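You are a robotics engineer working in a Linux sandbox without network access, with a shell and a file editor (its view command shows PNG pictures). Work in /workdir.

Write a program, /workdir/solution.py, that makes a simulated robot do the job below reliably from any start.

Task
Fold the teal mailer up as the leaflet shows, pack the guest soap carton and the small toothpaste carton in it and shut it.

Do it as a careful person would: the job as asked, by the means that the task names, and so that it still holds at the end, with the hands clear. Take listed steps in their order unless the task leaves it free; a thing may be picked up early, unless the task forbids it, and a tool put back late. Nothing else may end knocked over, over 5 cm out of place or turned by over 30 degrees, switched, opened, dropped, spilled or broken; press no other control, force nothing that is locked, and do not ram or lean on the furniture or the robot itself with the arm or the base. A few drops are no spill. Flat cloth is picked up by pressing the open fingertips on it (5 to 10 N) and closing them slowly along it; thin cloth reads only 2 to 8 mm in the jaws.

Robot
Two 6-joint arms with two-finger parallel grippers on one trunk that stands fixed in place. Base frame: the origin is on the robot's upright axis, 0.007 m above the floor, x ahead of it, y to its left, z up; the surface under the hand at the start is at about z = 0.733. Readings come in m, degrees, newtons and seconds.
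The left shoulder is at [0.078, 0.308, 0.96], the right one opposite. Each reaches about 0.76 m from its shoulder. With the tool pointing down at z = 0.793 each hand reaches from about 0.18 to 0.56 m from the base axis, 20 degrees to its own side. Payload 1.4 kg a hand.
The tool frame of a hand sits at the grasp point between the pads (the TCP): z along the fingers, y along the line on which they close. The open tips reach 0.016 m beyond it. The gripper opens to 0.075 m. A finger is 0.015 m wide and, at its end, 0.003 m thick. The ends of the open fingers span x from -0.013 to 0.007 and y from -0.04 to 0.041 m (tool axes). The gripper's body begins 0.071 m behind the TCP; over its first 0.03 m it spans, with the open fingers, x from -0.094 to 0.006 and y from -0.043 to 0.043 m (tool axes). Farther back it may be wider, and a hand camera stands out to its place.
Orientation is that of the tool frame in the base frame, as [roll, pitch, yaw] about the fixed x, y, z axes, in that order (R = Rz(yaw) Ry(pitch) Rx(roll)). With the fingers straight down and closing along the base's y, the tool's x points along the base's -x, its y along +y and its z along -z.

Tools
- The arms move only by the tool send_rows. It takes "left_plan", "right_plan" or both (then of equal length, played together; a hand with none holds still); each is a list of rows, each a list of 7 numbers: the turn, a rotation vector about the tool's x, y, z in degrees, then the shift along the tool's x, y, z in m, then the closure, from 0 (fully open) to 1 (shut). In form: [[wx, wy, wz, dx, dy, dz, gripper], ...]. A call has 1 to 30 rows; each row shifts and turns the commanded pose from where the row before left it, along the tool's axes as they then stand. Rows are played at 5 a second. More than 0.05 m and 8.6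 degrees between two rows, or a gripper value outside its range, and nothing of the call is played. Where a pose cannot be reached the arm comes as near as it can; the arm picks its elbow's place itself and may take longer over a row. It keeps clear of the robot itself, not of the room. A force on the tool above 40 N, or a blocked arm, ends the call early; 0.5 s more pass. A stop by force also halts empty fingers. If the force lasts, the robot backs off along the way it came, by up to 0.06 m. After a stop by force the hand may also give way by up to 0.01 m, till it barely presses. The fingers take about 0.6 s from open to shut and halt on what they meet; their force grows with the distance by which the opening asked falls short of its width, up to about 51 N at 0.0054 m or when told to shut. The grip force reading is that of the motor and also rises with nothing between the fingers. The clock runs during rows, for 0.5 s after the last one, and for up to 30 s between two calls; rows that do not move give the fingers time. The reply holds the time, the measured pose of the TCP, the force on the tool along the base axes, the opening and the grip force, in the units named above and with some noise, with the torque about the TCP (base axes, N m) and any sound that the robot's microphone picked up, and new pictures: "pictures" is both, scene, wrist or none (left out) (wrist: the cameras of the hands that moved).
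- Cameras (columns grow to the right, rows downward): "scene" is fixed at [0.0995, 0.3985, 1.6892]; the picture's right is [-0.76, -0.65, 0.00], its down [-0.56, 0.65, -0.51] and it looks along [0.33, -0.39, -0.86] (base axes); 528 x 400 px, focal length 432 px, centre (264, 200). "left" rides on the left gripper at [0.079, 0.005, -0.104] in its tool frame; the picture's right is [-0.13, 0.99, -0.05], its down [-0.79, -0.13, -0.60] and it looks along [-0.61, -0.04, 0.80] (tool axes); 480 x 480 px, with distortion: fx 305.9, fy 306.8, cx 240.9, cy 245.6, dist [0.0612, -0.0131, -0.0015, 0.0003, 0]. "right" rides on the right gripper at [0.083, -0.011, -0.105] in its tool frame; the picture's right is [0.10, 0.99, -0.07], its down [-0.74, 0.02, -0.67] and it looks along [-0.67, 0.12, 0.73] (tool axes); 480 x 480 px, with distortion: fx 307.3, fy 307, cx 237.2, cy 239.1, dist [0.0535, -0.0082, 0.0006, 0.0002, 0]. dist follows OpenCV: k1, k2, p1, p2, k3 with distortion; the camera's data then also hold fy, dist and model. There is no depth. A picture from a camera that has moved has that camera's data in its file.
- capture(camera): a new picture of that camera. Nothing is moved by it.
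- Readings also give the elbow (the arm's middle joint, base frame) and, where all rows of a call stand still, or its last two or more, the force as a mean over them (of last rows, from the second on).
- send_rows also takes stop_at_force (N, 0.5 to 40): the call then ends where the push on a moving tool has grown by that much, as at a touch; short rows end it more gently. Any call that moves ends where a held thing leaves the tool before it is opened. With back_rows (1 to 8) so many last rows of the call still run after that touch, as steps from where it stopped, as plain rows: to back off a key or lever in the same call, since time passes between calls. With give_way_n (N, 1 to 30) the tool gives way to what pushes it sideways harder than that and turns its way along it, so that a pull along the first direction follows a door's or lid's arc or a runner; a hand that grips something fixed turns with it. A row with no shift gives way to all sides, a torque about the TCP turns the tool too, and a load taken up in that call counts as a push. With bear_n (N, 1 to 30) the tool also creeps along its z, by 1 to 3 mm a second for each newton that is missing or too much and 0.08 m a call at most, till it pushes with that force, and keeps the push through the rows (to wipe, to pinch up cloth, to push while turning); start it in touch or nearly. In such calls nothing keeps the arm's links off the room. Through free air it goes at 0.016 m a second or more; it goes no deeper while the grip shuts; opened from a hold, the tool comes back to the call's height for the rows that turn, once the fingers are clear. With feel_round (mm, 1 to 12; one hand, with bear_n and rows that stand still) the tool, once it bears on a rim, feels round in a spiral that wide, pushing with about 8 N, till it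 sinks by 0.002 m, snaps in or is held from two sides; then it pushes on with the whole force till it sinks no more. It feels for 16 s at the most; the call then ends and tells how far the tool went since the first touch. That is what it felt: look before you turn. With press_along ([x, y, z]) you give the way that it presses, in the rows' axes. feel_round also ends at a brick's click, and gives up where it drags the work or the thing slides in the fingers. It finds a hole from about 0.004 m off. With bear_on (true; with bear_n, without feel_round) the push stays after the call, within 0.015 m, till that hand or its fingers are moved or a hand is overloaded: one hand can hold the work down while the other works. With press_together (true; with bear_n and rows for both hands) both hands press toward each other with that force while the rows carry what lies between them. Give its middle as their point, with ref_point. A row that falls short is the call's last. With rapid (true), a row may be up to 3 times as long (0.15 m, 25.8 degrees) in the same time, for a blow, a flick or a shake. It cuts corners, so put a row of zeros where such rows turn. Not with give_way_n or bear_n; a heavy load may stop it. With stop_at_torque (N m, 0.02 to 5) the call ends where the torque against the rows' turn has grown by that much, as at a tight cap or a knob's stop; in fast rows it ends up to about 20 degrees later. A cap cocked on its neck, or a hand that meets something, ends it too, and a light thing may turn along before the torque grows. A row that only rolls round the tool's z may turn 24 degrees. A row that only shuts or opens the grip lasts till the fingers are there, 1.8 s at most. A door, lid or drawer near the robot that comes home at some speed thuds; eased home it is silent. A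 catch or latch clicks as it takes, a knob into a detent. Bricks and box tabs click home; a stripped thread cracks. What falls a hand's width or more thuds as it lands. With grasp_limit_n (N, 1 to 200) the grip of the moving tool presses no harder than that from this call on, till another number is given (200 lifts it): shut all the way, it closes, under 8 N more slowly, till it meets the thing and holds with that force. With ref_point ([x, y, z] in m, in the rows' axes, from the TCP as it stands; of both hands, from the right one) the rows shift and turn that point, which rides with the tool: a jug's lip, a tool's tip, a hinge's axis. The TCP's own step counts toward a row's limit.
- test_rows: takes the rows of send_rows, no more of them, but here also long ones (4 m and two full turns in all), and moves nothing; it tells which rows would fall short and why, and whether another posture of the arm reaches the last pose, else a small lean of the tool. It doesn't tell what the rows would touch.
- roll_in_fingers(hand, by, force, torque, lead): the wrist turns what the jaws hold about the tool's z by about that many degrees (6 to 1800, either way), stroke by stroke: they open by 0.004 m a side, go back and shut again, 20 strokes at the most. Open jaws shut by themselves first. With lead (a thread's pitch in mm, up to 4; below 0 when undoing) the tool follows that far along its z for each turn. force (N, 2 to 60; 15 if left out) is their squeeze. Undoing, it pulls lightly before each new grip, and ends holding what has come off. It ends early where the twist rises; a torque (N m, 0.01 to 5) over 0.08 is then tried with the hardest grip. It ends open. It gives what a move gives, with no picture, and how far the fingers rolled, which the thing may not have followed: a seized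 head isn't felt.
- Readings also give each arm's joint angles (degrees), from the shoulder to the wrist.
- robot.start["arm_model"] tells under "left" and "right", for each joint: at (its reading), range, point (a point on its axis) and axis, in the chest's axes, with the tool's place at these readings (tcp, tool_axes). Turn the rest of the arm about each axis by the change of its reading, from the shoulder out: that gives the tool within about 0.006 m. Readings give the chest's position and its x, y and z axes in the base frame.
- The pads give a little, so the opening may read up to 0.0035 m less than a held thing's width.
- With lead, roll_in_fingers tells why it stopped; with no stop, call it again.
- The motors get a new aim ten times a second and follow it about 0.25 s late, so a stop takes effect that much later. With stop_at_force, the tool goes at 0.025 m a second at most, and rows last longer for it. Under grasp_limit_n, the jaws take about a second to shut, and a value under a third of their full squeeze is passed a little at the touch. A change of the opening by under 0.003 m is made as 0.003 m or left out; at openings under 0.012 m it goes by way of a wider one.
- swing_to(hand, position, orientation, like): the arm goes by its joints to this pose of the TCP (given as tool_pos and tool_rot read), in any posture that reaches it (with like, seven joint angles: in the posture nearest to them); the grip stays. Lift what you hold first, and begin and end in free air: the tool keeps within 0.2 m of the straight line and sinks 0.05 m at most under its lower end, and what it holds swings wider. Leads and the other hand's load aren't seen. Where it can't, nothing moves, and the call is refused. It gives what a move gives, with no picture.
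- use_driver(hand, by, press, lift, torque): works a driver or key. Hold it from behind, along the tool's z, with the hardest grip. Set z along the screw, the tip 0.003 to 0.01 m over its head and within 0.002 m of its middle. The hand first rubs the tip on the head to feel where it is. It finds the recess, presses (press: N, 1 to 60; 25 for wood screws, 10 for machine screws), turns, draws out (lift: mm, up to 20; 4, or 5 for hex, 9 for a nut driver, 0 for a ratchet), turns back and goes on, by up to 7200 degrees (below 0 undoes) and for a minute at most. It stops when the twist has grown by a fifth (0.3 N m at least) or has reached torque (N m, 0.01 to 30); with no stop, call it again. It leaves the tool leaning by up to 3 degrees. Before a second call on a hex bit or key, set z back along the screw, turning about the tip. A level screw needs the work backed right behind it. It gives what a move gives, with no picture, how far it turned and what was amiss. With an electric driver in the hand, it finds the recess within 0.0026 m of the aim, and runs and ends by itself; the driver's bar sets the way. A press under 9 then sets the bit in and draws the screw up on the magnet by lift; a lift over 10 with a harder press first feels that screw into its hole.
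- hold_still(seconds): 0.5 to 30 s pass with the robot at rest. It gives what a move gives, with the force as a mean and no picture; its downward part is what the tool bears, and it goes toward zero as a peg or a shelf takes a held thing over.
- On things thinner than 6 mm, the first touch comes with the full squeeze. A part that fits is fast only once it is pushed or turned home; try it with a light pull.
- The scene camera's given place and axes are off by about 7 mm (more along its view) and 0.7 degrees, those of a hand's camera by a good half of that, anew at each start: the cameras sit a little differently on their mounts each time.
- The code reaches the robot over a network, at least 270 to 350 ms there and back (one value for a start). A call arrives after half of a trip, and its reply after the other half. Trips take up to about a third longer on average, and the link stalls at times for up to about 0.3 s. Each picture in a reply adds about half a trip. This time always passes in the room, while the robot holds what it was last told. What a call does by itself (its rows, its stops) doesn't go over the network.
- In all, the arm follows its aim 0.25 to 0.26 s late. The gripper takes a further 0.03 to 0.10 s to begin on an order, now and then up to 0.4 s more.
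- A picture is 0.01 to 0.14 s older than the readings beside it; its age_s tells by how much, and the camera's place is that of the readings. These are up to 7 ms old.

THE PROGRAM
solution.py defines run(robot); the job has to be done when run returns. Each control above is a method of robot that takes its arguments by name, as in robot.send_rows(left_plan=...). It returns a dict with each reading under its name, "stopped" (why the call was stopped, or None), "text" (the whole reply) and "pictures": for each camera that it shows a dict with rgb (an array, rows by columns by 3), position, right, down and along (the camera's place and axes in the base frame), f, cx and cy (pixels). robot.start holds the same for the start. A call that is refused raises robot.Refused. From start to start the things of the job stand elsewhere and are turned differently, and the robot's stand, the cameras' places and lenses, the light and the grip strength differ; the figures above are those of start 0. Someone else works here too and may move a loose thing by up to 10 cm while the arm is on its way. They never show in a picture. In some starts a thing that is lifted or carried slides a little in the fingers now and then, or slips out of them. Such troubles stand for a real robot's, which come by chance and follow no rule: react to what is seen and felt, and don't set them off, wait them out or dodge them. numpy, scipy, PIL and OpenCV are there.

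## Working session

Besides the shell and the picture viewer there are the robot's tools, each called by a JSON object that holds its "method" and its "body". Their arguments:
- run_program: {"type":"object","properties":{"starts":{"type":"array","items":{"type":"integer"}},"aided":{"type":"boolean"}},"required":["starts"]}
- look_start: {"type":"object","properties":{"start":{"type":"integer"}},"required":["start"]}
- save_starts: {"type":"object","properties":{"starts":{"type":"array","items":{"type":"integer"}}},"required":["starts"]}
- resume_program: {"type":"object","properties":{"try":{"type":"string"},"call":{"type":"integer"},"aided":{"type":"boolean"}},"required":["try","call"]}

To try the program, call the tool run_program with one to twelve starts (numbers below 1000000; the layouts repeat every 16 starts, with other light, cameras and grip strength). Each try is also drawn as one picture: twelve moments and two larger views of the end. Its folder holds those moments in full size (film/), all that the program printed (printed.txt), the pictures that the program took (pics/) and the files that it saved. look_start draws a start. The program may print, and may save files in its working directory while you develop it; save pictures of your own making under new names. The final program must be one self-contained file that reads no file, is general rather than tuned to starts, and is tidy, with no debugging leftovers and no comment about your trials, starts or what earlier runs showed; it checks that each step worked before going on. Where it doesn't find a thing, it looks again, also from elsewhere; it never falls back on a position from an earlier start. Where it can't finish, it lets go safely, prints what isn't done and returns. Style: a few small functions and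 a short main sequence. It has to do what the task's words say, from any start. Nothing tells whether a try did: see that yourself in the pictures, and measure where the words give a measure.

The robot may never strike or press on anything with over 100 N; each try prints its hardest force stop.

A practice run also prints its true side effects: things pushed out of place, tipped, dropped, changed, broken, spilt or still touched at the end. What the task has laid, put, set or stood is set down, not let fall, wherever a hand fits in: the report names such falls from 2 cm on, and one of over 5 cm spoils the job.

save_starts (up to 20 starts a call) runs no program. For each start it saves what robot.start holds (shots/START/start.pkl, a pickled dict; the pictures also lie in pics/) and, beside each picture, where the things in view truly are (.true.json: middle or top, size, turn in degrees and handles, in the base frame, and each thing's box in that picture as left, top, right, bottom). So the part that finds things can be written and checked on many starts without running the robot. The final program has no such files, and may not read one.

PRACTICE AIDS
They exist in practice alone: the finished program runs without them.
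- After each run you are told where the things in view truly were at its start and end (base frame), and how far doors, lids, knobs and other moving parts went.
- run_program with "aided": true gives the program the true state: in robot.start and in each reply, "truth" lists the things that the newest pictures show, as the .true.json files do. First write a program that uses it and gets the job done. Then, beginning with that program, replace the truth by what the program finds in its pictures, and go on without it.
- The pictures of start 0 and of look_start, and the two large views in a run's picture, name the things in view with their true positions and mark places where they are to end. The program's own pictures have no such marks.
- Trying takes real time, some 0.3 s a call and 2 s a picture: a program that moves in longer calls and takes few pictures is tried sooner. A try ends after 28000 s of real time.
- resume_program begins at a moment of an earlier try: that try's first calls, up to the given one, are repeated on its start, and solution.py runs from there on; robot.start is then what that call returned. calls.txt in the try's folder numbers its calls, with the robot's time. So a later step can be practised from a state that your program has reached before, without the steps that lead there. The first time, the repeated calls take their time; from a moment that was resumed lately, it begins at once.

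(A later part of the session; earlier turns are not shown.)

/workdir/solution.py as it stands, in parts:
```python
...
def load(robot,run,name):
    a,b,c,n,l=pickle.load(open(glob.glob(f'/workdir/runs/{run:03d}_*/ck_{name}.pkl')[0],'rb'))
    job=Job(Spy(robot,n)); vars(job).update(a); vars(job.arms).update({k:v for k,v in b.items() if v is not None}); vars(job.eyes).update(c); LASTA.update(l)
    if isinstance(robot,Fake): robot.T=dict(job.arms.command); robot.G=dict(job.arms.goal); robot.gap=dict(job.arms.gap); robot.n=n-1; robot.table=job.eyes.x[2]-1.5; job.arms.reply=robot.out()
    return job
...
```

```bash
cd /workdir && cat src/dev.py; cat dry.py; cat mk.sh; for f in e6 e8 e9 e10 e18 e19 e22; do echo "#### $f"; cat $f.py; done
```

```text
# ======== development harness
import pickle, os, glob, time, traceback
np.set_printoptions(precision=1, suppress=True, linewidth=200)
SHORT={'front wall':'front','back wall':'back','lid':'lid','tuck flap':'flap'}
for s_,S_ in(('right','R'),('left','L')):
    for a_,b_ in(('outer wall','outer'),('wall top','top'),('inner wall','inner'),('front ear','fear'),('back ear','bear'),('lid wing','wing')): SHORT[f'{s_} {a_}']=b_+S_
class Spy:
    def __init__(s,robot,n=0):
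        s.r=robot; s.start=robot.start; s.Refused=robot.Refused; s.n=n; s.last=robot.start
    def __getattr__(s,name):
        if name.startswith('__'): raise AttributeError(name)
        def f(**kw):
            s.n+=1
            r=getattr(s.r,name)(**kw)
            if name!='test_rows':
                s.last=r
                ex=[l for l in r['text'].split('\n') if l and not l.startswith(('clock','left_','left j','right_','right j','chest','pictures','taken'))]
                if ex or r.get('stopped'): print(f'   [{s.n}] TEXT',ex,*[f'{k}={r[k]}' for k in r if r.get('stopped') and k.startswith(HANDS) and 'left the tool' not in r['stopped'] and k.split('_')[0] in r['stopped'] and 'torque' not in k])
            return r
        return f
def things(spy): return {t['name']:t for t in spy.last.get('truth',[])}
def true_angles(spy): return {SHORT[n[12:]]:t['now'] for n,t in things(spy).items() if 'now' in t}
def true_box(spy):
    T=things(spy); m=T.get('teal mailer')
    A=[];W=[]
    if m: A.append((0,0));W.append(m['centre'])
    for n,p in(('front wall',(0,-56.6)),('back wall',(0,56.6)),('right outer wall',(93,0)),('left outer wall',(-93,0))):
        t=T.get('teal mailer '+n)
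        if t:
            A.append(p);W.append(t['pivot'])
    if len(A)<2: return m and pose(np.array(m['centre'])*1000,turn([0,0,m['yaw']]))
    A=np.array(A)@[1,1j]; z=np.mean(W,0)[2]*1000; W=np.array(W)@[1000,1000j,0]
    r=np.vdot(A-A.mean(),W-W.mean())+(1e4*np.exp(1j*np.radians(m['yaw'])) if m else 0); r/=abs(r); c=W.mean()-r*A.mean()
    return pose([c.real,c.imag,z],turn([0,0,np.degrees(np.angle(r))]))
def show(arms,B,tag,pics=('scene',),hands=HANDS):
    spy=arms.robot
    for c in pics:
        r=spy.capture(camera=c); im=r['pictures'][c]['rgb']
        cv2.imwrite(f'{spy.n:04d}_{tag}_{c}.jpg',(im if c=='scene' else im[::-1,::-1])[...,::-1])
    m=things(spy).get('teal mailer',{})
    print(f'[{spy.n}]',tag,*[f"{h[0]} {apply(inverse(B),arms.where(h)[:3,3])} e{(arms.where(h)-arms.goal[h])[:3,3]@B[:3,:3]} F{np.array(arms.reply[h+'_force'])@B[:3,:3]} w{arms.width(h):.1f}" for h in hands],m.get('centre'),m.get('yaw'),m.get('tilt'),' '.join(f'{k}={v:.0f}' for k,v in sorted(true_angles(spy).items()) if abs(v)>.5))
def felt(arms,h):
    q=joints(h,arms.reading(h))[0]; d=joints(h,arms.command[h])[0]-q-arms.lead[h]*JOINT_FRICTION
    w=1/(JOINT_FRICTION*JOINT_STIFFNESS)
    return np.linalg.lstsq(levers(h,q)*w[:,None],np.radians(d)*JOINT_STIFFNESS*w,rcond=None)[0]
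def balls(h,T,gap=75):
    q=joints(h,T)[0]; d=np.array([cos(q[0]),sin(q[0]),0]); k=[shoulder(h)+20*d]
    for L,a in zip((UPPER_ARM,FOREARM,WRIST_LINK),(q[1],q[1]+q[2]-ELBOW_BEND,q[1]+q[2]+q[3])): k.append(k[-1]+L*(sin(a)*d+[0,0,cos(a)]))
    W=pose(k[3],turn([0,0,q[0]])@turn([0,q[1:4].sum(),0])); g=gap/2
    H=np.array([(80,0,-123,17),(40,0,-125,6),(10,0,-127,6),(-45,0,-135,32),(-45,0,-180,34)]+[(x,s*y,z,r) for s in(1,-1) for x,y,z,r in[(-5,g+3,-15,8),(-14,g+5,-38,13),(-10,g+3,-60,15),(-55,g+3,-65,15),(-15,20,-92,23),(-72,20,-88,23)]])
    out=[(*apply(W,p[:3]),p[3]) for p in[(-65,0,0,44),(0,0,-74,42)]]+[(*(k[1]+(k[2]-k[1])*t+[0,0,40*(1-t)]),50) for t in np.linspace(0,.8,6)]
    return np.r_[np.c_[apply(T,H[:,:3]),H[:,3]],out]
BALL='cam stalk stalk body wrist'.split()+2*'tip fing fing2 fback base baseb'.split()+['motor','j4']+['fore']*6
def clearance(T,gap,table):
    b={h:balls(h,T[h],gap[h]) for h in HANDS}; L,R=b['left'],b['right']; o={}
    d=np.linalg.norm(L[:,None,:3]-R[:,:3],axis=-1)-L[:,3,None]-R[:,3]; i,j=divmod(d.argmin(),len(R)); o['arms']=(d.min()-15,BALL[i]+'-'+BALL[j])
    for h in HANDS:
        c=b[h]; d=np.linalg.norm(np.maximum(0,[c[:,0]-168,abs(c[:,1])-380,800-c[:,2],c[:,2]-915]),axis=0)-c[:,3]; o[h[0]+'body']=(d.min()-5,BALL[d.argmin()])
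        d=c[:,2]-c[:,3]-table; d[[5,11]]=99; o[h[0]+'table']=(d.min()-5,BALL[d.argmin()])
        q,room=joints(h,T[h]); o[h[0]+'reach']=(room-2,str(q.round()))
    return o
DENSE=np.r_[RIM-RIM_OUT*.7,[p for p in np.mgrid[-224:225:8,-116:286:8,:1].reshape(3,-1).T]]; DENSE=DENSE[panel_at(DENSE)>=0]; DENSE_P=panel_at(DENSE)
def touches(T,gap,x):
    o={}; W=place(panel_poses(Tracker.box_of(x),x[6:22])[DENSE_P],DENSE)
    for h in HANDS:
        X,Y,S=(apply(inverse(T[h]),W)*[1,1,-1]).T; Y=abs(Y); k=[0,23,51,71,87]; g=gap[h]/2
        D={'fing':np.max([X-5,np.interp(S,k,[-6,-25,-51,-72,-90])-X,g-Y,Y-g-np.interp(S,k,[2.7,6.5,16,25,25]),25-S,S-87],0),
           'body':np.max([X-5,-95-X,Y-43,87-S,S-117],0),'cyl':np.max([np.hypot(X+45,Y)-32,117-S,S-200],0)}
        for n,b in zip(BALL,balls(h,T[h])):
            if n in('cam','stalk','motor','j4','fore'): D[n]=np.minimum(D.get(n,99),np.linalg.norm(W-b[:3],axis=1)-b[3])
        for n,d in D.items():
            for i in set(DENSE_P[d<-.5]): o[f'{h[0]} {n}/{NAMES[i]}']=(d[DENSE_P==i].min(),'')
    return o
class Fake:
    Refused=KeyError
    def __init__(s,start,table):
        s.start=dict(start); s.state=dict(start); s.table=table; s.n=0; s.rows=0; s.gap={h:75 for h in HANDS}
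        s.T={h:Arms(s).reading(h) for h in HANDS}; s.G=dict(s.T)
    def out(s):
        s.n+=1
        for h in HANDS:
            t=s.T[h]@TIP_TO_TCP; s.state.update({h+'_tool_pos':t[:3,3]/1000,h+'_tool_rot':Rotation.from_matrix(t[:3,:3]).as_euler('xyz',degrees=True),h+'_gripper_width':s.gap[h]/1000})
        return dict(s.state,text='',stopped=None)
    def swing_to(s,hand,position,orientation):
        s.T[hand]=pose(np.array(position)*1000,Rotation.from_euler('xyz',orientation,degrees=True).as_matrix())@inverse(TIP_TO_TCP); return s.out()
    def send_rows(s,**k):
        w={}
        for i in range(len(k.get('left_plan') or k['right_plan'])):
            s.rows+=1
            for h in HANDS:
                if h+'_plan' in k:
                    r=np.array(k[h+'_plan'][i]); s.T[h]=s.T[h]@TIP_TO_TCP@pose(r[3:6]*1000,turn(r[:3]))@inverse(TIP_TO_TCP); s.gap[h]=75*(1-r[6])
                    if np.linalg.norm(r[:3])>8.6 or np.linalg.norm(r[3:6])>.05: print('ROW TOO LONG',r)
                    s.G[h]=GOALS[h].pop(0) if GOALS[h] else s.G[h]
            x=EYES[0].x; last=i==len(k.get('left_plan') or k['right_plan'])-1; same=np.allclose(x,getattr(s,'x',x)) or i>12
            for n,v in [x for x in clearance(s.T,s.gap,s.table).items() if 'table' not in x[0]]+list(clearance(s.G,s.gap,s.table).items())+(list(touches(s.G,s.gap,x).items()) if last or same else []):
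                if v[0]<w.get(n,(0,))[0]: w[n]=(round(v[0]),v[1],i)
        GOALS['left'].clear(); GOALS['right'].clear()
        s.x=x.copy()
        old=getattr(s,'old',{}); new={n:v for n,v in w.items() if n not in old or s.n-old[n][1]>3 or v[0]<old[n][0]-5}
        s.old={**old,**{n:(v[0] if n in new else old[n][0],s.n) for n,v in w.items()}}
        if new: print(f'  !! call {s.n+1} {sys._getframe(5).f_code.co_name}','; '.join(f'{n} {v[1]} {v[0]} @{v[2]}' for n,v in new.items()))
        return s.out()
    def capture(s,**k): return s.out()
    hold_still=capture
def is_dry(arms): return isinstance(arms.robot.r,Fake)
GOALS={h:[] for h in HANDS}; _row=Arms.step
def _logged(self,hand,stop): GOALS[hand].append(stop.pose); return _row(self,hand,stop)
Arms.step=_logged
EYES=[None]; _init=Tracker.__init__
def _noted(self,arms): _init(self,arms); EYES[0]=self
Tracker.__init__=_noted
def overlay(tr,view,x=None,k=1):
    x=tr.x if x is None else x
    i,flat,px,n=tr.edges(view,x); d=teal_edges(view,px,n,2) if len(i) else []
    im=cv2.resize(np.uint8(view.rgb),None,fx=k,fy=k,interpolation=cv2.INTER_CUBIC)
    for p,e in zip(px,d): cv2.circle(im,tuple(np.int32(np.round((p+.5)*k-.5))),1,(255,255,0) if np.isfinite(e) else (255,0,0),-1)
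    return (im if view.name=='scene' else im[::-1,::-1])[...,::-1]
CFG={'pics':True}
_look=Tracker.look
def _dev_look(self,*cams,**k):
    spy=self.arms.robot
    if not isinstance(spy,Spy): return _look(self,*cams,**k)
    if is_dry(self.arms): return True
    before=(self.x.copy(),self.cov.copy())
    ok=_look(self,*cams,**k); vs=self.views; B=true_box(spy); A=true_angles(spy)
    name=lambda n:n.replace('front ear','fear').replace('back ear','bear').replace('+','R').replace('-','L')
    ang=' '.join(f"{name(n)}={self.angle(n):.0f}/{A.get(name(n),np.nan):.0f}" for n in NAMES[1:] if abs(self.angle(n)-A.get(name(n),self.angle(n)))>3 or abs(self.angle(n)-LASTA.get(n,0))>2.5)
    LASTA.update({n:self.angle(n) for n in NAMES[1:] if name(n)+'=' in ang})
    print(f'[{spy.n}] look'+('' if ok else ' FAILED'),*[v.name[0]+'%d/%d'%self.support([v],self.x) for v in vs],self.x[[0,1,5]].round().astype(int),'' if B is None else f'err{(self.x[:3]-B[:3,3]).round().astype(int)}',ang)
    for v in vs: cv2.imwrite(f'{spy.n:04d}_{v.name}.jpg',overlay(self,v))
    pickle.dump((before,[(v.name,v.lens,v.joints,v.gaps) for v in vs],self.mount,dict(self.arms.force),k,A,B),open(f'look{spy.n:04d}.pkl','wb'))
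    return ok
LASTA={}
Tracker.look=_dev_look
_search=Tracker.search
def _dev_search(self,span,swivel):
    if isinstance(self.arms.robot,Spy) and is_dry(self.arms):
        if swivel>100: B=true_box(self.arms.robot); self.x[:3]=B[:3,3]; self.x[5]=rotvec(B[:3,:3])[2]
        return
    _search(self,span,swivel)
Tracker.search=_dev_search
def save(job,name):
    r=job.arms.robot; job.arms.robot=None; rep=job.arms.reply; job.arms.reply=None
    pickle.dump(({k:v for k,v in vars(job).items() if k not in('arms','eyes')},vars(job.arms),{k:v for k,v in vars(job.eyes).items() if k not in('arms','views')},r.n,LASTA),open(f'ck_{name}.pkl','wb'))
    job.arms.robot=r; job.arms.reply=rep; print(f'== checkpoint {name} call {r.n}')
def load(robot,run,name):
    a,b,c,n,l=pickle.load(open(glob.glob(f'/workdir/runs/{run:03d}_*/ck_{name}.pkl')[0],'rb'))
    job=Job(Spy(robot,n)); vars(job).update(a); vars(job.arms).update({k:v for k,v in b.items() if v is not None}); vars(job.eyes).update(c); LASTA.update(l)
    if isinstance(robot,Fake): robot.T=dict(job.arms.command); robot.G=dict(job.arms.goal); robot.gap=dict(job.arms.gap); robot.n=n-1; robot.table=job.eyes.x[2]-1.5; job.arms.reply=robot.out()
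    return job
def rep(job,tag,h,off=(0,0,0)):
    arms=job.arms; F=job.frame
    if is_dry(arms): return
    B=true_box(arms.robot)
    print(arms.robot.n,tag,apply(inverse(F)@arms.where(h),off),'F',felt(arms,h)@F[:3,:3],*[f'{k}={v:.0f}' for k,v in sorted(true_angles(arms.robot).items()) if abs(v-LASTT.get(k,0))>.9],'' if B is None else (inverse(F)@B)[:3,3].round().astype(int))
    LASTT.update({k:v for k,v in true_angles(arms.robot).items() if abs(v-LASTT.get(k,0))>.9})
LASTT={}
JOB=[None]; _jinit=Job.__init__; _move=Arms.move
def _jnoted(self,robot): _jinit(self,robot); JOB[0]=self
Job.__init__=_jnoted
import sys
def _dev_move(self,paths,**k):
    _move(self,paths,**k); f=sys._getframe(1).f_code.co_name
    if f in CFG.get('rep',()):
        h=list(paths)[-1]
        if f in CFG.get('shoot',()): [self.robot.capture(camera=c) for c in HANDS]
        rep(JOB[0],f'{f[:7]} {h[0]} w{self.width(h):.0f}',h)
Arms.move=_dev_move

def run(robot):
    try: main(robot)
    except Exception as e:
        t=traceback.extract_tb(e.__traceback__); print('EXC',repr(e),[(f.name,f.lineno) for f in t[1:]])
import sys,pickle,json,os
import solution as S
s=sys.argv[1] if len(sys.argv)>1 else '13'
d=pickle.load(open(f'shots/{s}/start.pkl','rb')); t=json.load(open(f'shots/{s}/pics/000_scene.true.json')); d['truth']=t if isinstance(t,list) else t['things']
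os.makedirs('/tmp/dry',exist_ok=True); os.chdir('/tmp/dry')
f=S.Fake(d,[x for x in d['truth'] if x['name']=='teal mailer'][0]['foot_top_z'][0]*1000); S.run(f); print('rows',f.rows,'calls',f.n)
#!/bin/sh
cat src/[a-c]_*.py src/dev.py "$1" > solution.py; python3 -c "import solution"
#### e6
def main(robot):
    job=Job(Spy(robot)); arms=job.arms; eyes=job.eyes; at=job.at
    job.survey(); save(job,'survey')
    job.lay_out(); save(job,'laid')
    G=40; o=(0,-G/2,0)
    def F(p,lean,f=(0,0,0),v=None):
        R=blade('right',lean); return at(p+R@[0,G/2,0],R,f,G,v)
    arms.move({'left':job.press('left',np.array([-72,-22,0]),blade('left',35),14,0),'right':[F([126,-22,25],10)]}); rep(job,'hold','left')
    eyes.loosen(3,1); eyes.look('right','scene'); save(job,'held')
    arms.move({'right':[F([124,-22,-4],10,v=20)]}); rep(job,'down','right',o)
    N=4
    arms.move({'right':[F([118,-22,-4],10,[-N,0,0])]}); rep(job,'push','right',o)
    for a in(1,4,8,12,16,20,25,30,36,42):
        A=about(np.array([-56.6,0,0]),turn([0,-a,0]))
        arms.move({'right':[F(apply(A,[116,-22,0]),10-a/2,A[:3,:3]@[-N,0,min(a/8,1)])]},speed=6 if a<5 else 25); rep(job,a,'right',o)
    arms.move({'right':[F([130,-22,150],0)]},speed=60); rep(job,'rel','right',o)
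    save(job,'pried')
#### e8
def polar(x,y,r,a): return np.array([x+r*cos(a),y,r*sin(a)])
def main(robot):
    job=load(robot,30,'held'); arms=job.arms; eyes=job.eyes; at=job.at
    G=40; o=(0,-G/2,0); Y=-22
    def F(p,lean,f=(0,0,0),v=None):
        R=blade('right',lean); return at(p+R@[0,G/2,0],R,f,G,v)
    N=4
    arms.move({'right':[F([124,Y,-4],10,v=20),F([118,Y,-4],10,[-N,0,0],15)]+[F(polar(-56.6,Y,172,a),10-a/2,polar(0,0,-N,a)+UP*min(a/16,.5),6 if a<5 else 35) for a in(1,4,10,18,26,34,42)]},rest=5); rep(job,'pried','right',o)
    arms.move({'right':[F([125,Y,150],0)]},speed=60); rep(job,'rel','right',o)
    R=lambda p,l=50,v=None,f=0:at(p,blade('right',l),-f*UP,0,v)
    L=lambda p,l=50,v=None,f=0:at(p,blade('left',l),-f*UP,0,v)
    arms.move({'right':[R([150,Y,60]),R([135,Y,1],v=50),R([113,Y,1],v=40)]+[R(polar(-56.6,Y,r,a),v=60) for a,r in((8,164),(20,160),(35,156),(50,152),(60,150))]},rest=8); rep(job,'lift','right')
    arms.robot.capture(camera='scene')
    arms.move({'right':[R(polar(-56.6,Y,160,30)),R([100,Y,22])]}); rep(job,'wait','right')
    arms.move({'left':[L([-72,Y,0],35),L([-72,Y,45],35),L([-18,Y,50],35)]}); rep(job,'off','left'); save(job,'vee')
    arms.move({'left':job.press('left',np.array([-18,Y,0]),blade('left',35),16,0)},speed=40); rep(job,'floor','left')
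    arms.robot.capture(camera='scene'); arms.robot.capture(camera='right')
    def P(a,r,l=50,f=0): return R(polar(56.6,Y,r,a)+polar(0,0,4,a-90),l,50,f)
    for a,r,f in((45,46,0),(70,44,0),(95,42,0),(120,38,0),(145,32,0),(165,26,0),(178,22,10)):
        arms.move({'right':[P(a,r,53,f)]}); rep(job,a,'right')
    arms.robot.capture(camera='scene'); arms.robot.capture(camera='right'); save(job,'front')
    arms.move({'left':[L([-18,Y,0],35),L([-18,Y,60],25),L([-150,0,170],25),L([-310,0,170],30),L([-310,0,40],45)]+[L(polar(-56.6,0,r,180-a),45) for a,r in((15,222),(35,215),(55,190),(75,130),(88,52))]},speed=150); rep(job,'back','left')
    for a in(110,130,140,148):
        arms.move({'left':[L(polar(-56.6,0,50,180-a)+polar(0,0,4,270-a),45,50)]},rest=15 if a>145 else 1); rep(job,a,'left')
    arms.robot.capture(camera='scene'); arms.robot.capture(camera='right')
    arms.move({'left':[L([-60,0,60]),L([-130,0,60])]},speed=60); rep(job,'rel','left')
    arms.move({'right':[P(178,22),P(140,40),P(90,50),R([130,0,60])]},speed=60,rest=5); rep(job,'rel','right')
    arms.robot.capture(camera='scene'); rep(job,'rel','right'); save(job,'walls')
#### e9
def polar(x,y,r,a): return np.array([x+r*cos(a),y,r*sin(a)])
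def main(robot):
    job=load(robot,31,'vee'); arms=job.arms; eyes=job.eyes; at=job.at; Y=-22
    R=lambda p,l=50,v=None,f=0:at(p,blade('right',l),-f*UP,0,v)
    L=lambda p,l=50,v=None,f=0:at(p,blade('left',l),-f*UP,0,v)
    arms.move({'left':job.press('left',np.array([-18,Y,0]),blade('left',35),18,0)},speed=40); rep(job,'floor','left')
    arms.robot.capture(camera='scene')
    B=blade('right',50)
    job.fold('right','front',[(20,[Y,-105,0],B),(140,[Y,-103,0],B),(170,[Y,-90,-2],B)],2.5)
    arms.move({'right':[R([26,Y,5],53,None,10)]}); rep(job,'flat','right')
    arms.robot.capture(camera='right'); arms.robot.capture(camera='scene'); save(job,'front')
    arms.move({'left':[L([-18,Y,0],35),L([-18,Y,60],25),L([-150,0,150],25),L([-310,0,150],30),L([-310,0,40],45)]+[L(polar(-56.6,0,r,180-a),45) for a,r in((12,222),(35,215),(55,190),(75,130),(80,56))]},speed=150); rep(job,'back','left')
    B=blade('left',45)
    job.fold('left','back',[(80,[0,110,0],B),(148,[0,108,0],B)],2.5); arms.robot.hold_still(seconds=2)
    arms.robot.capture(camera='right'); arms.robot.capture(camera='scene')
    arms.move({'left':[L([-60,0,60]),L([-130,0,60])]},speed=60); rep(job,'rel','left')
    arms.move({'right':[R([26,Y,8]),R([40,Y,45]),R([130,0,60])]},speed=60,rest=5); rep(job,'rel','right')
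    arms.robot.capture(camera='right'); arms.robot.capture(camera='scene'); rep(job,'rel','right'); save(job,'walls')
#### e10
def view(job):
    job.arms.move({h:[Stop(pose([job.ahead,0,job.eyes.x[2]],BENCH)@pose([190*s,-40,120],aim(90+55*s,25)))] for h,s in SIGN.items()},speed=150,rest=2); job.see('scene',*HANDS)
def main(robot):
    job=load(robot,32,'walls'); arms=job.arms; eyes=job.eyes; at=job.at
    eyes.expect('front',86,6); eyes.expect('back',80,6); eyes.expect('lid',0,2); eyes.expect('flap',0,2); eyes.loosen(8,3)
    for n in NAMES:
        if 'ear' in n: eyes.expect(n,-5,6)
    view(job)
    job.carry('right',-50); view(job); job.carry('left',-90); view(job); save(job,'turned')
    for hand,side in(('right','+'),('left','-')):
        s=SIGN[hand]; o=OTHER[hand]
        arms.move({o:[at([-140*s,0,80],fork(o,30),gap=40)]+job.press(o,np.array([-135*s,0,0]),fork(o,30),15,40)}); rep(job,'hold',o)
        eyes.loosen(2,1); job.see(hand)
        for wall,w,R in(('back',1,turn([15,0,0])@fork(hand,55)),('front',-1,fork(hand,45))):
            name=wall+' ear'+side; spot=np.array([128*s,90*w,-5]); F=job.frame
            def P(d,up=0): return Stop(pose(apply(eyes.panel(name),spot+d)+up*UP,F[:3,:3]@R),gap=0)
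            arms.move({hand:[P([50*s,0,0],50),P([40*s,0,-18]),P([0,0,-14])]},speed=120)
            job.fold(hand,name,[(eyes.angle(name),spot,R),(150,spot,R)],1.2); arms.robot.hold_still(seconds=2)
            arms.robot.capture(camera=o); rep(job,'held',hand)
            eyes.expect(name,88,8)
            arms.move({hand:[at([75*s,5*w,40],R),at([130*s,0,50],R),at([160*s,0,90],fork(hand,30),gap=60)]},rest=2); job.see(*HANDS)
        arms.move({o:[at([-135*s,0,0],fork(o,30)),at([-160*s,0,90],fork(o,30),gap=60)]})
    view(job); save(job,'ears')
#### e18
def main(robot):
    job=load(robot,33,'turned'); arms=job.arms; eyes=job.eyes
    CFG['rep']=('hold_side','raise_side','roll_side','press_tabs'); CFG['shoot']=('raise_side',)
    arms.move({h:[Stop(arms.goal[h])] for h in HANDS},grasp_limit_n=200); eyes.loosen(2,1,6)
    for hand in 'right','left':
        job.hold_front(OTHER[hand]); eyes.loosen(3,2,3); job.see(hand)
        for wall in 'back','front': job.fold_ear(hand,wall)
        if hand=='right': job.let_go('left'); arms.move({'left':[job.at([-170,0,90],fork('left',30),gap=60)]})
    save(job,'ears')
    for hand in 'right','left':
        job.hold_side(OTHER[hand]); job.let_go(hand); save(job,'held'+hand); arms.clicks=0
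        job.raise_side(hand); job.roll_side(hand); eyes.loosen(4,2,1); assert eyes.look(hand); job.press_tabs(hand); save(job,hand)
        assert arms.clicks>=2 or is_dry(arms)
#### e19
def main(robot):
    job=load(robot,48,'heldright'); arms=job.arms; eyes=job.eyes
    CFG['rep']=('hold_side','roll_side','press_tabs')
    for hand in 'right','left':
        if hand=='left': job.hold_side(OTHER[hand]); job.let_go(hand); save(job,'held'+hand)
        arms.clicks=0
        job.raise_side(hand); arms.robot.capture(camera=hand); save(job,'raised'+hand); job.roll_side(hand); eyes.loosen(4,2,1); assert eyes.look(hand)
        assert is_dry(arms) or true_angles(arms.robot)['outer'+hand[0].upper()]>85
        job.press_tabs(hand); save(job,hand)
        assert arms.clicks>=2 or is_dry(arms)
#### e22
def view(job):
    job.arms.move({h:[job.at([190*s,-60,120],aim(90+55*s,35),gap=60)] for h,s in SIGN.items()},speed=150,rest=2); job.eyes.loosen(6,3,3); job.see('scene',*HANDS)
def main(robot):
    job=load(robot,53,'lidheld'); arms=job.arms; eyes=job.eyes
    job.break_flap('right'); job.fold_flap('right'); job.fold_wing('right')
    arms.move({'left':[job.at_lid('left',66,0,40),job.at_lid('left',160,0,40)]})
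    job.fold_wing('left'); save(job,'pinched')
    CFG['rep']=('break_lid','tuck'); CFG['shoot']=('tuck',); arms.robot.capture(camera='scene')
    job.break_lid(); view(job); save(job,'wings')
    job.tuck(); eyes.expect('flap',90,0); eyes.expect('lid',88,5); arms.robot.hold_still(seconds=10); view(job); save(job,'shut')
```

```bash
cd /workdir; cat e20.py e21.py e23.py; cat t14.py
```

```text
def view(job):
    job.arms.move({h:[job.at([190*s,-60,120],aim(90+55*s,35),gap=60)] for h,s in SIGN.items()},speed=150,rest=2); job.eyes.loosen(6,3,3); job.see('scene',*HANDS)
def main(robot):
    job=load(robot,50,'tray'); arms=job.arms; eyes=job.eyes
    for s in '+-':
        for name, angle in ('outer', 90), ('top', 81), ('inner', 99), ('front ear', 90), ('back ear', 90): eyes.expect(name+s,angle,0)
    CFG['rep']=('fold','tuck')
    job.hold_lid('left'); arms.robot.capture(camera='scene'); job.fold_flap('right'); save(job,'flap')
    job.fold_wing('right')
    arms.move({'left':[job.at_lid('left',66,0,40),job.at_lid('left',160,0,40)]})
    job.fold_wing('left')
    arms.move({h:[job.at_lid(h,52,8,50),job.at_lid(h,70,16,70),job.at_lid(h,120,16,70)] for h in HANDS},speed=50)
    for n in '+-': eyes.expect('wing'+n,100,6)
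    view(job); save(job,'wings')
    job.tuck(); eyes.expect('flap',90,0); eyes.expect('lid',88,5); view(job); save(job,'shut')
def view(job):
    job.arms.move({h:[job.at([190*s,-60,120],aim(90+55*s,35),gap=60)] for h,s in SIGN.items()},speed=150,rest=2); job.eyes.loosen(6,3,3); job.see('scene',*HANDS)
def at_flap(job,hand,angle,radius,gap,force=0,out=10):
    lid=job.eyes.panel('lid')@pose([0,229.5,0],turn([-90,0,0])); rot=turn([angle,0,0])
    return Stop(lid@pose(rot@[out*SIGN[hand],3,radius]+[0,gap/2,0],fork(hand,50-max(angle,0)/12)),lid[:3,:3]@turn([angle-15,0,0])@[0,-force,0],gap)
def main(robot):
    job=load(robot,53,'lidheld'); arms=job.arms; eyes=job.eyes
    for s in '+-':
        for name, angle in ('outer', 90), ('top', 81), ('inner', 99), ('front ear', 90), ('back ear', 90): eyes.expect(name+s,angle,0)
    h='right'
    def pinch(angle,out,gap):
        return Stop(eyes.panel('lid')@pose([0,229.5,0],turn([angle-90,0,0]))@pose([out,0,26],fork(h,80)),gap=gap)
    arms.move({h:[job.at([170,-10,190],fork(h,60),gap=50),pinch(0,130,50)]},speed=150)
    arms.move({h:[pinch(0,52,50),pinch(0,52,0)]},rest=5)
    for a in 12,24,36,48,62,78:
        eyes.expect('flap',a,4); arms.move({h:[pinch(a,52,0)]},rest=8 if a>70 else 1); rep(job,f'{a} w{arms.width(h):.0f} {(joints(h,arms.command[h])[0]-joints(h,arms.reading(h))[0])[3:]}',h)
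    eyes.expect('flap',45,4); arms.move({h:[pinch(62,52,0),pinch(45,52,0),pinch(45,52,30),pinch(45,105,30)]}); rep(job,'rel',h); save(job,'bent')
    arms.move({h:[at_flap(job,h,25,58,62,out=95),at_flap(job,h,25,46,62)]})
    for a,g,f in (45,62,1),(65,62,4),(85,62,4),(105,62,4),(122,54,3),(137,42,2):
        eyes.expect('flap',a,4)
        arms.move({h:[at_flap(job,h,a,41,g,f)]},speed=40)
        arms.robot.capture(camera='right'); arms.robot.capture(camera='scene'); rep(job,f'{a} w{arms.width(h):.0f}',h)
    save(job,'flap135')
    arms.move({h:[at_flap(job,h,175,32,0)]},rest=15); rep(job,f'sq w{arms.width(h):.0f}',h)
    arms.move({h:[at_flap(job,h,135,41,42),at_flap(job,h,100,50,62),at_flap(job,h,60,55,62),at_flap(job,h,60,55,62,out=150)]},speed=60); rep(job,'rel',h)
    eyes.expect('flap',100,5); save(job,'flap')
    job.fold_wing('right')
    arms.move({'left':[job.at_lid('left',66,0,40),job.at_lid('left',160,0,40)]})
    job.fold_wing('left')
    arms.move({h:[job.at_lid(h,52,8,50),job.at_lid(h,70,16,70),job.at_lid(h,120,16,70)] for h in HANDS},speed=50)
    for n in '+-': eyes.expect('wing'+n,100,6)
    view(job); rep(job,'end',h); save(job,'wings')
def view(job):
    job.arms.move({h:[job.at([190*s,-60,120],aim(90+55*s,35),gap=60)] for h,s in SIGN.items()},speed=150,rest=2); job.eyes.loosen(6,3,3); job.see('scene',*HANDS)
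def main(robot):
    job=load(robot,58,'wings'); arms=job.arms; eyes=job.eyes
    CFG['rep']=('break_lid','tuck'); CFG['shoot']=('tuck',)
    job.tuck(); eyes.expect('flap',90,0); eyes.expect('lid',88,5); arms.robot.hold_still(seconds=30); view(job); save(job,'shut')
from solution import *
import json
class R:
    def __init__(s,d): s.start=d
    def capture(s,camera): return s.start
for s in list(range(32))+[36,52,38,54]:
    d=pickle.load(open(f'shots/{s}/start.pkl','rb')); T={}; V={}
    for c in('scene','left','right'):
        for t in json.load(open(f'shots/{s}/pics/000_{c}.true.json'))['things']: T[t['name']]=t; V[c,t['name']]=t.get('box')
    eyes=Tracker(Arms(R(d))); eyes.search(360,180); eyes.look('scene'); eyes.look(*HANDS); o=[]
    for h in HANDS:
        t0=time.time(); m=TableMap(eyes,h)
        for c,n in (SOAP,'guest soap carton'),(TOOTHPASTE,'small toothpaste carton'):
            if n not in T: continue
            m.find(c); b=m.best; e=np.array(b[2:])-np.array(T[n]['centre'][:2])*1000
            o.append(f"{h[0]}{c.name[0]} {b[0]:.2f} "+(f"{e.round().astype(int)} {(b[1]-T[n]['yaw']+90)%180-90:.0f}" if np.linalg.norm(e)<50 else 'x'+('!!' if b[0]>.25 else ''))) 
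    print(s,' | '.join(o))
print(time.time()-t0)
```

View /workdir/start0/pics/000_scene.png

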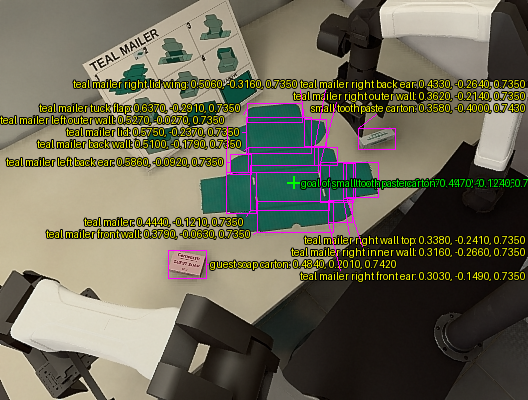

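```bash
cd /workdir && python3 - <<'E'
import json
for s in (0,):
    for t in json.load(open(f'shots/{s}/pics/000_scene.true.json'))['things']:
        if 'mailer ' not in t['name']: print(t)
for s in range(16):
    T={}
    for c in('scene','left','right'):
        for t in json.load(open(f'shots/{s}/pics/000_{c}.true.json'))['things']: T[t['name']]=t
    print(s,[(n[:12],[round(v*1000) for v in t['centre'][:2]],t.get('yaw')) for n,t in T.items() if 'mailer' not in n and 'goal' not in n])
E
tail -22 runs/050_start12/solution.py 2>/dev/null; ls runs/050_start12 | head
```

```text
{'name': 'teal mailer', 'centre': [0.444, -0.121, 0.735], 'size': [0.186, 0.113, 0.003], 'yaw': -132.0, 'tilt': 0, 'foot_top_z': [0.733, 0.736], 'box': [250, 165, 329, 210]}
{'name': 'guest soap carton', 'centre': [0.484, 0.201, 0.742], 'size': [0.074, 0.048, 0.018], 'yaw': -151.0, 'tilt': 0, 'foot_top_z': [0.733, 0.752], 'box': [168, 250, 206, 278]}
{'name': 'small toothpaste carton', 'centre': [0.358, -0.4, 0.743], 'size': [0.1, 0.027, 0.019], 'yaw': -116.0, 'tilt': 0, 'foot_top_z': [0.733, 0.752], 'box': [358, 128, 395, 149]}
0 [('guest soap c', [484, 201], -151.0), ('small toothp', [358, -400], -116.0)]
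1 [('guest soap c', [384, 393], 153.0), ('small toothp', [527, -141], 20.0)]
2 [('guest soap c', [525, 29], 96.0), ('small toothp', [374, -641], -125.0)]
3 [('guest soap c', [341, 377], 134.0), ('small toothp', [429, -298], -176.0)]
4 [('guest soap c', [471, 200], 47.0), ('small toothp', [475, -546], -32.0)]
5 [('guest soap c', [343, 321], -84.0), ('small toothp', [341, -290], -168.0)]
6 [('guest soap c', [391, 380], -115.0), ('small toothp', [417, -317], 51.0)]
7 [('guest soap c', [380, 273], -175.0), ('small toothp', [270, -404], -104.0)]
8 [('guest soap c', [453, 277], 74.0), ('small toothp', [395, -333], -123.0)]
9 [('guest soap c', [490, 276], -65.0), ('small toothp', [415, -422], -22.0)]
10 [('guest soap c', [424, 211], 70.0), ('small toothp', [383, -399], -125.0)]
11 [('guest soap c', [355, 168], -138.0), ('small toothp', [239, -553], 106.0)]
12 [('guest soap c', [530, 239], 87.0), ('small toothp', [558, -360], -51.0)]
13 [('guest soap c', [573, 145], 154.0), ('small toothp', [376, -484], -82.0)]
14 [('guest soap c', [439, 204], -42.0), ('small toothp', [293, -365], 135.0)]
15 [('guest soap c', [571, 289], 164.0), ('small toothp', [435, -338], 107.0)]
        h=list(paths)[-1]
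        if f in CFG.get('shoot',()): [self.robot.capture(camera=c) for c in HANDS]
        rep(JOB[0],f'{f[:7]} {h[0]} w{self.width(h):.0f}',h)
Arms.move=_dev_move

def run(robot):
    try: main(robot)
    except Exception as e:
        t=traceback.extract_tb(e.__traceback__); print('EXC',repr(e),[(f.name,f.lineno) for f in t[1:]])
def view(job):
    job.arms.move({h:[job.at([190*s,-60,120],aim(90+55*s,35),gap=60)] for h,s in SIGN.items()},speed=150,rest=2); job.eyes.loosen(6,3,3); job.see('scene',*HANDS)
def main(robot):
    job=load(robot,49,'raisedleft'); arms=job.arms; eyes=job.eyes
    CFG['rep']=('hold_lid','fold_flap','fold_wing','fold')
    job.roll_side('left'); job.let_go('right'); view(job); save(job,'tray')
    job.hold_lid('left'); arms.robot.capture(camera='scene'); job.fold_flap('right'); save(job,'flap')
    job.fold_wing('right'); arms.robot.capture(camera='scene')
    arms.move({'left':[job.at_lid('left',66,0,40),job.at_lid('left',160,0,40)]})
    job.fold_wing('left')
    arms.move({h:[job.at_lid(h,52,8,50),job.at_lid(h,70,16,70),job.at_lid(h,120,16,70)] for h in HANDS},speed=50)
    for n in '+-': eyes.expect('wing'+n,100,6)
    view(job); save(job,'wings')
0248_left.jpg
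0248_right.jpg
0248_scene.jpg
0289_left.jpg
0289_right.jpg
0289_scene.jpg
calls.txt
ck_flap.pkl
ck_tray.pkl
ck_wings.pkl
```

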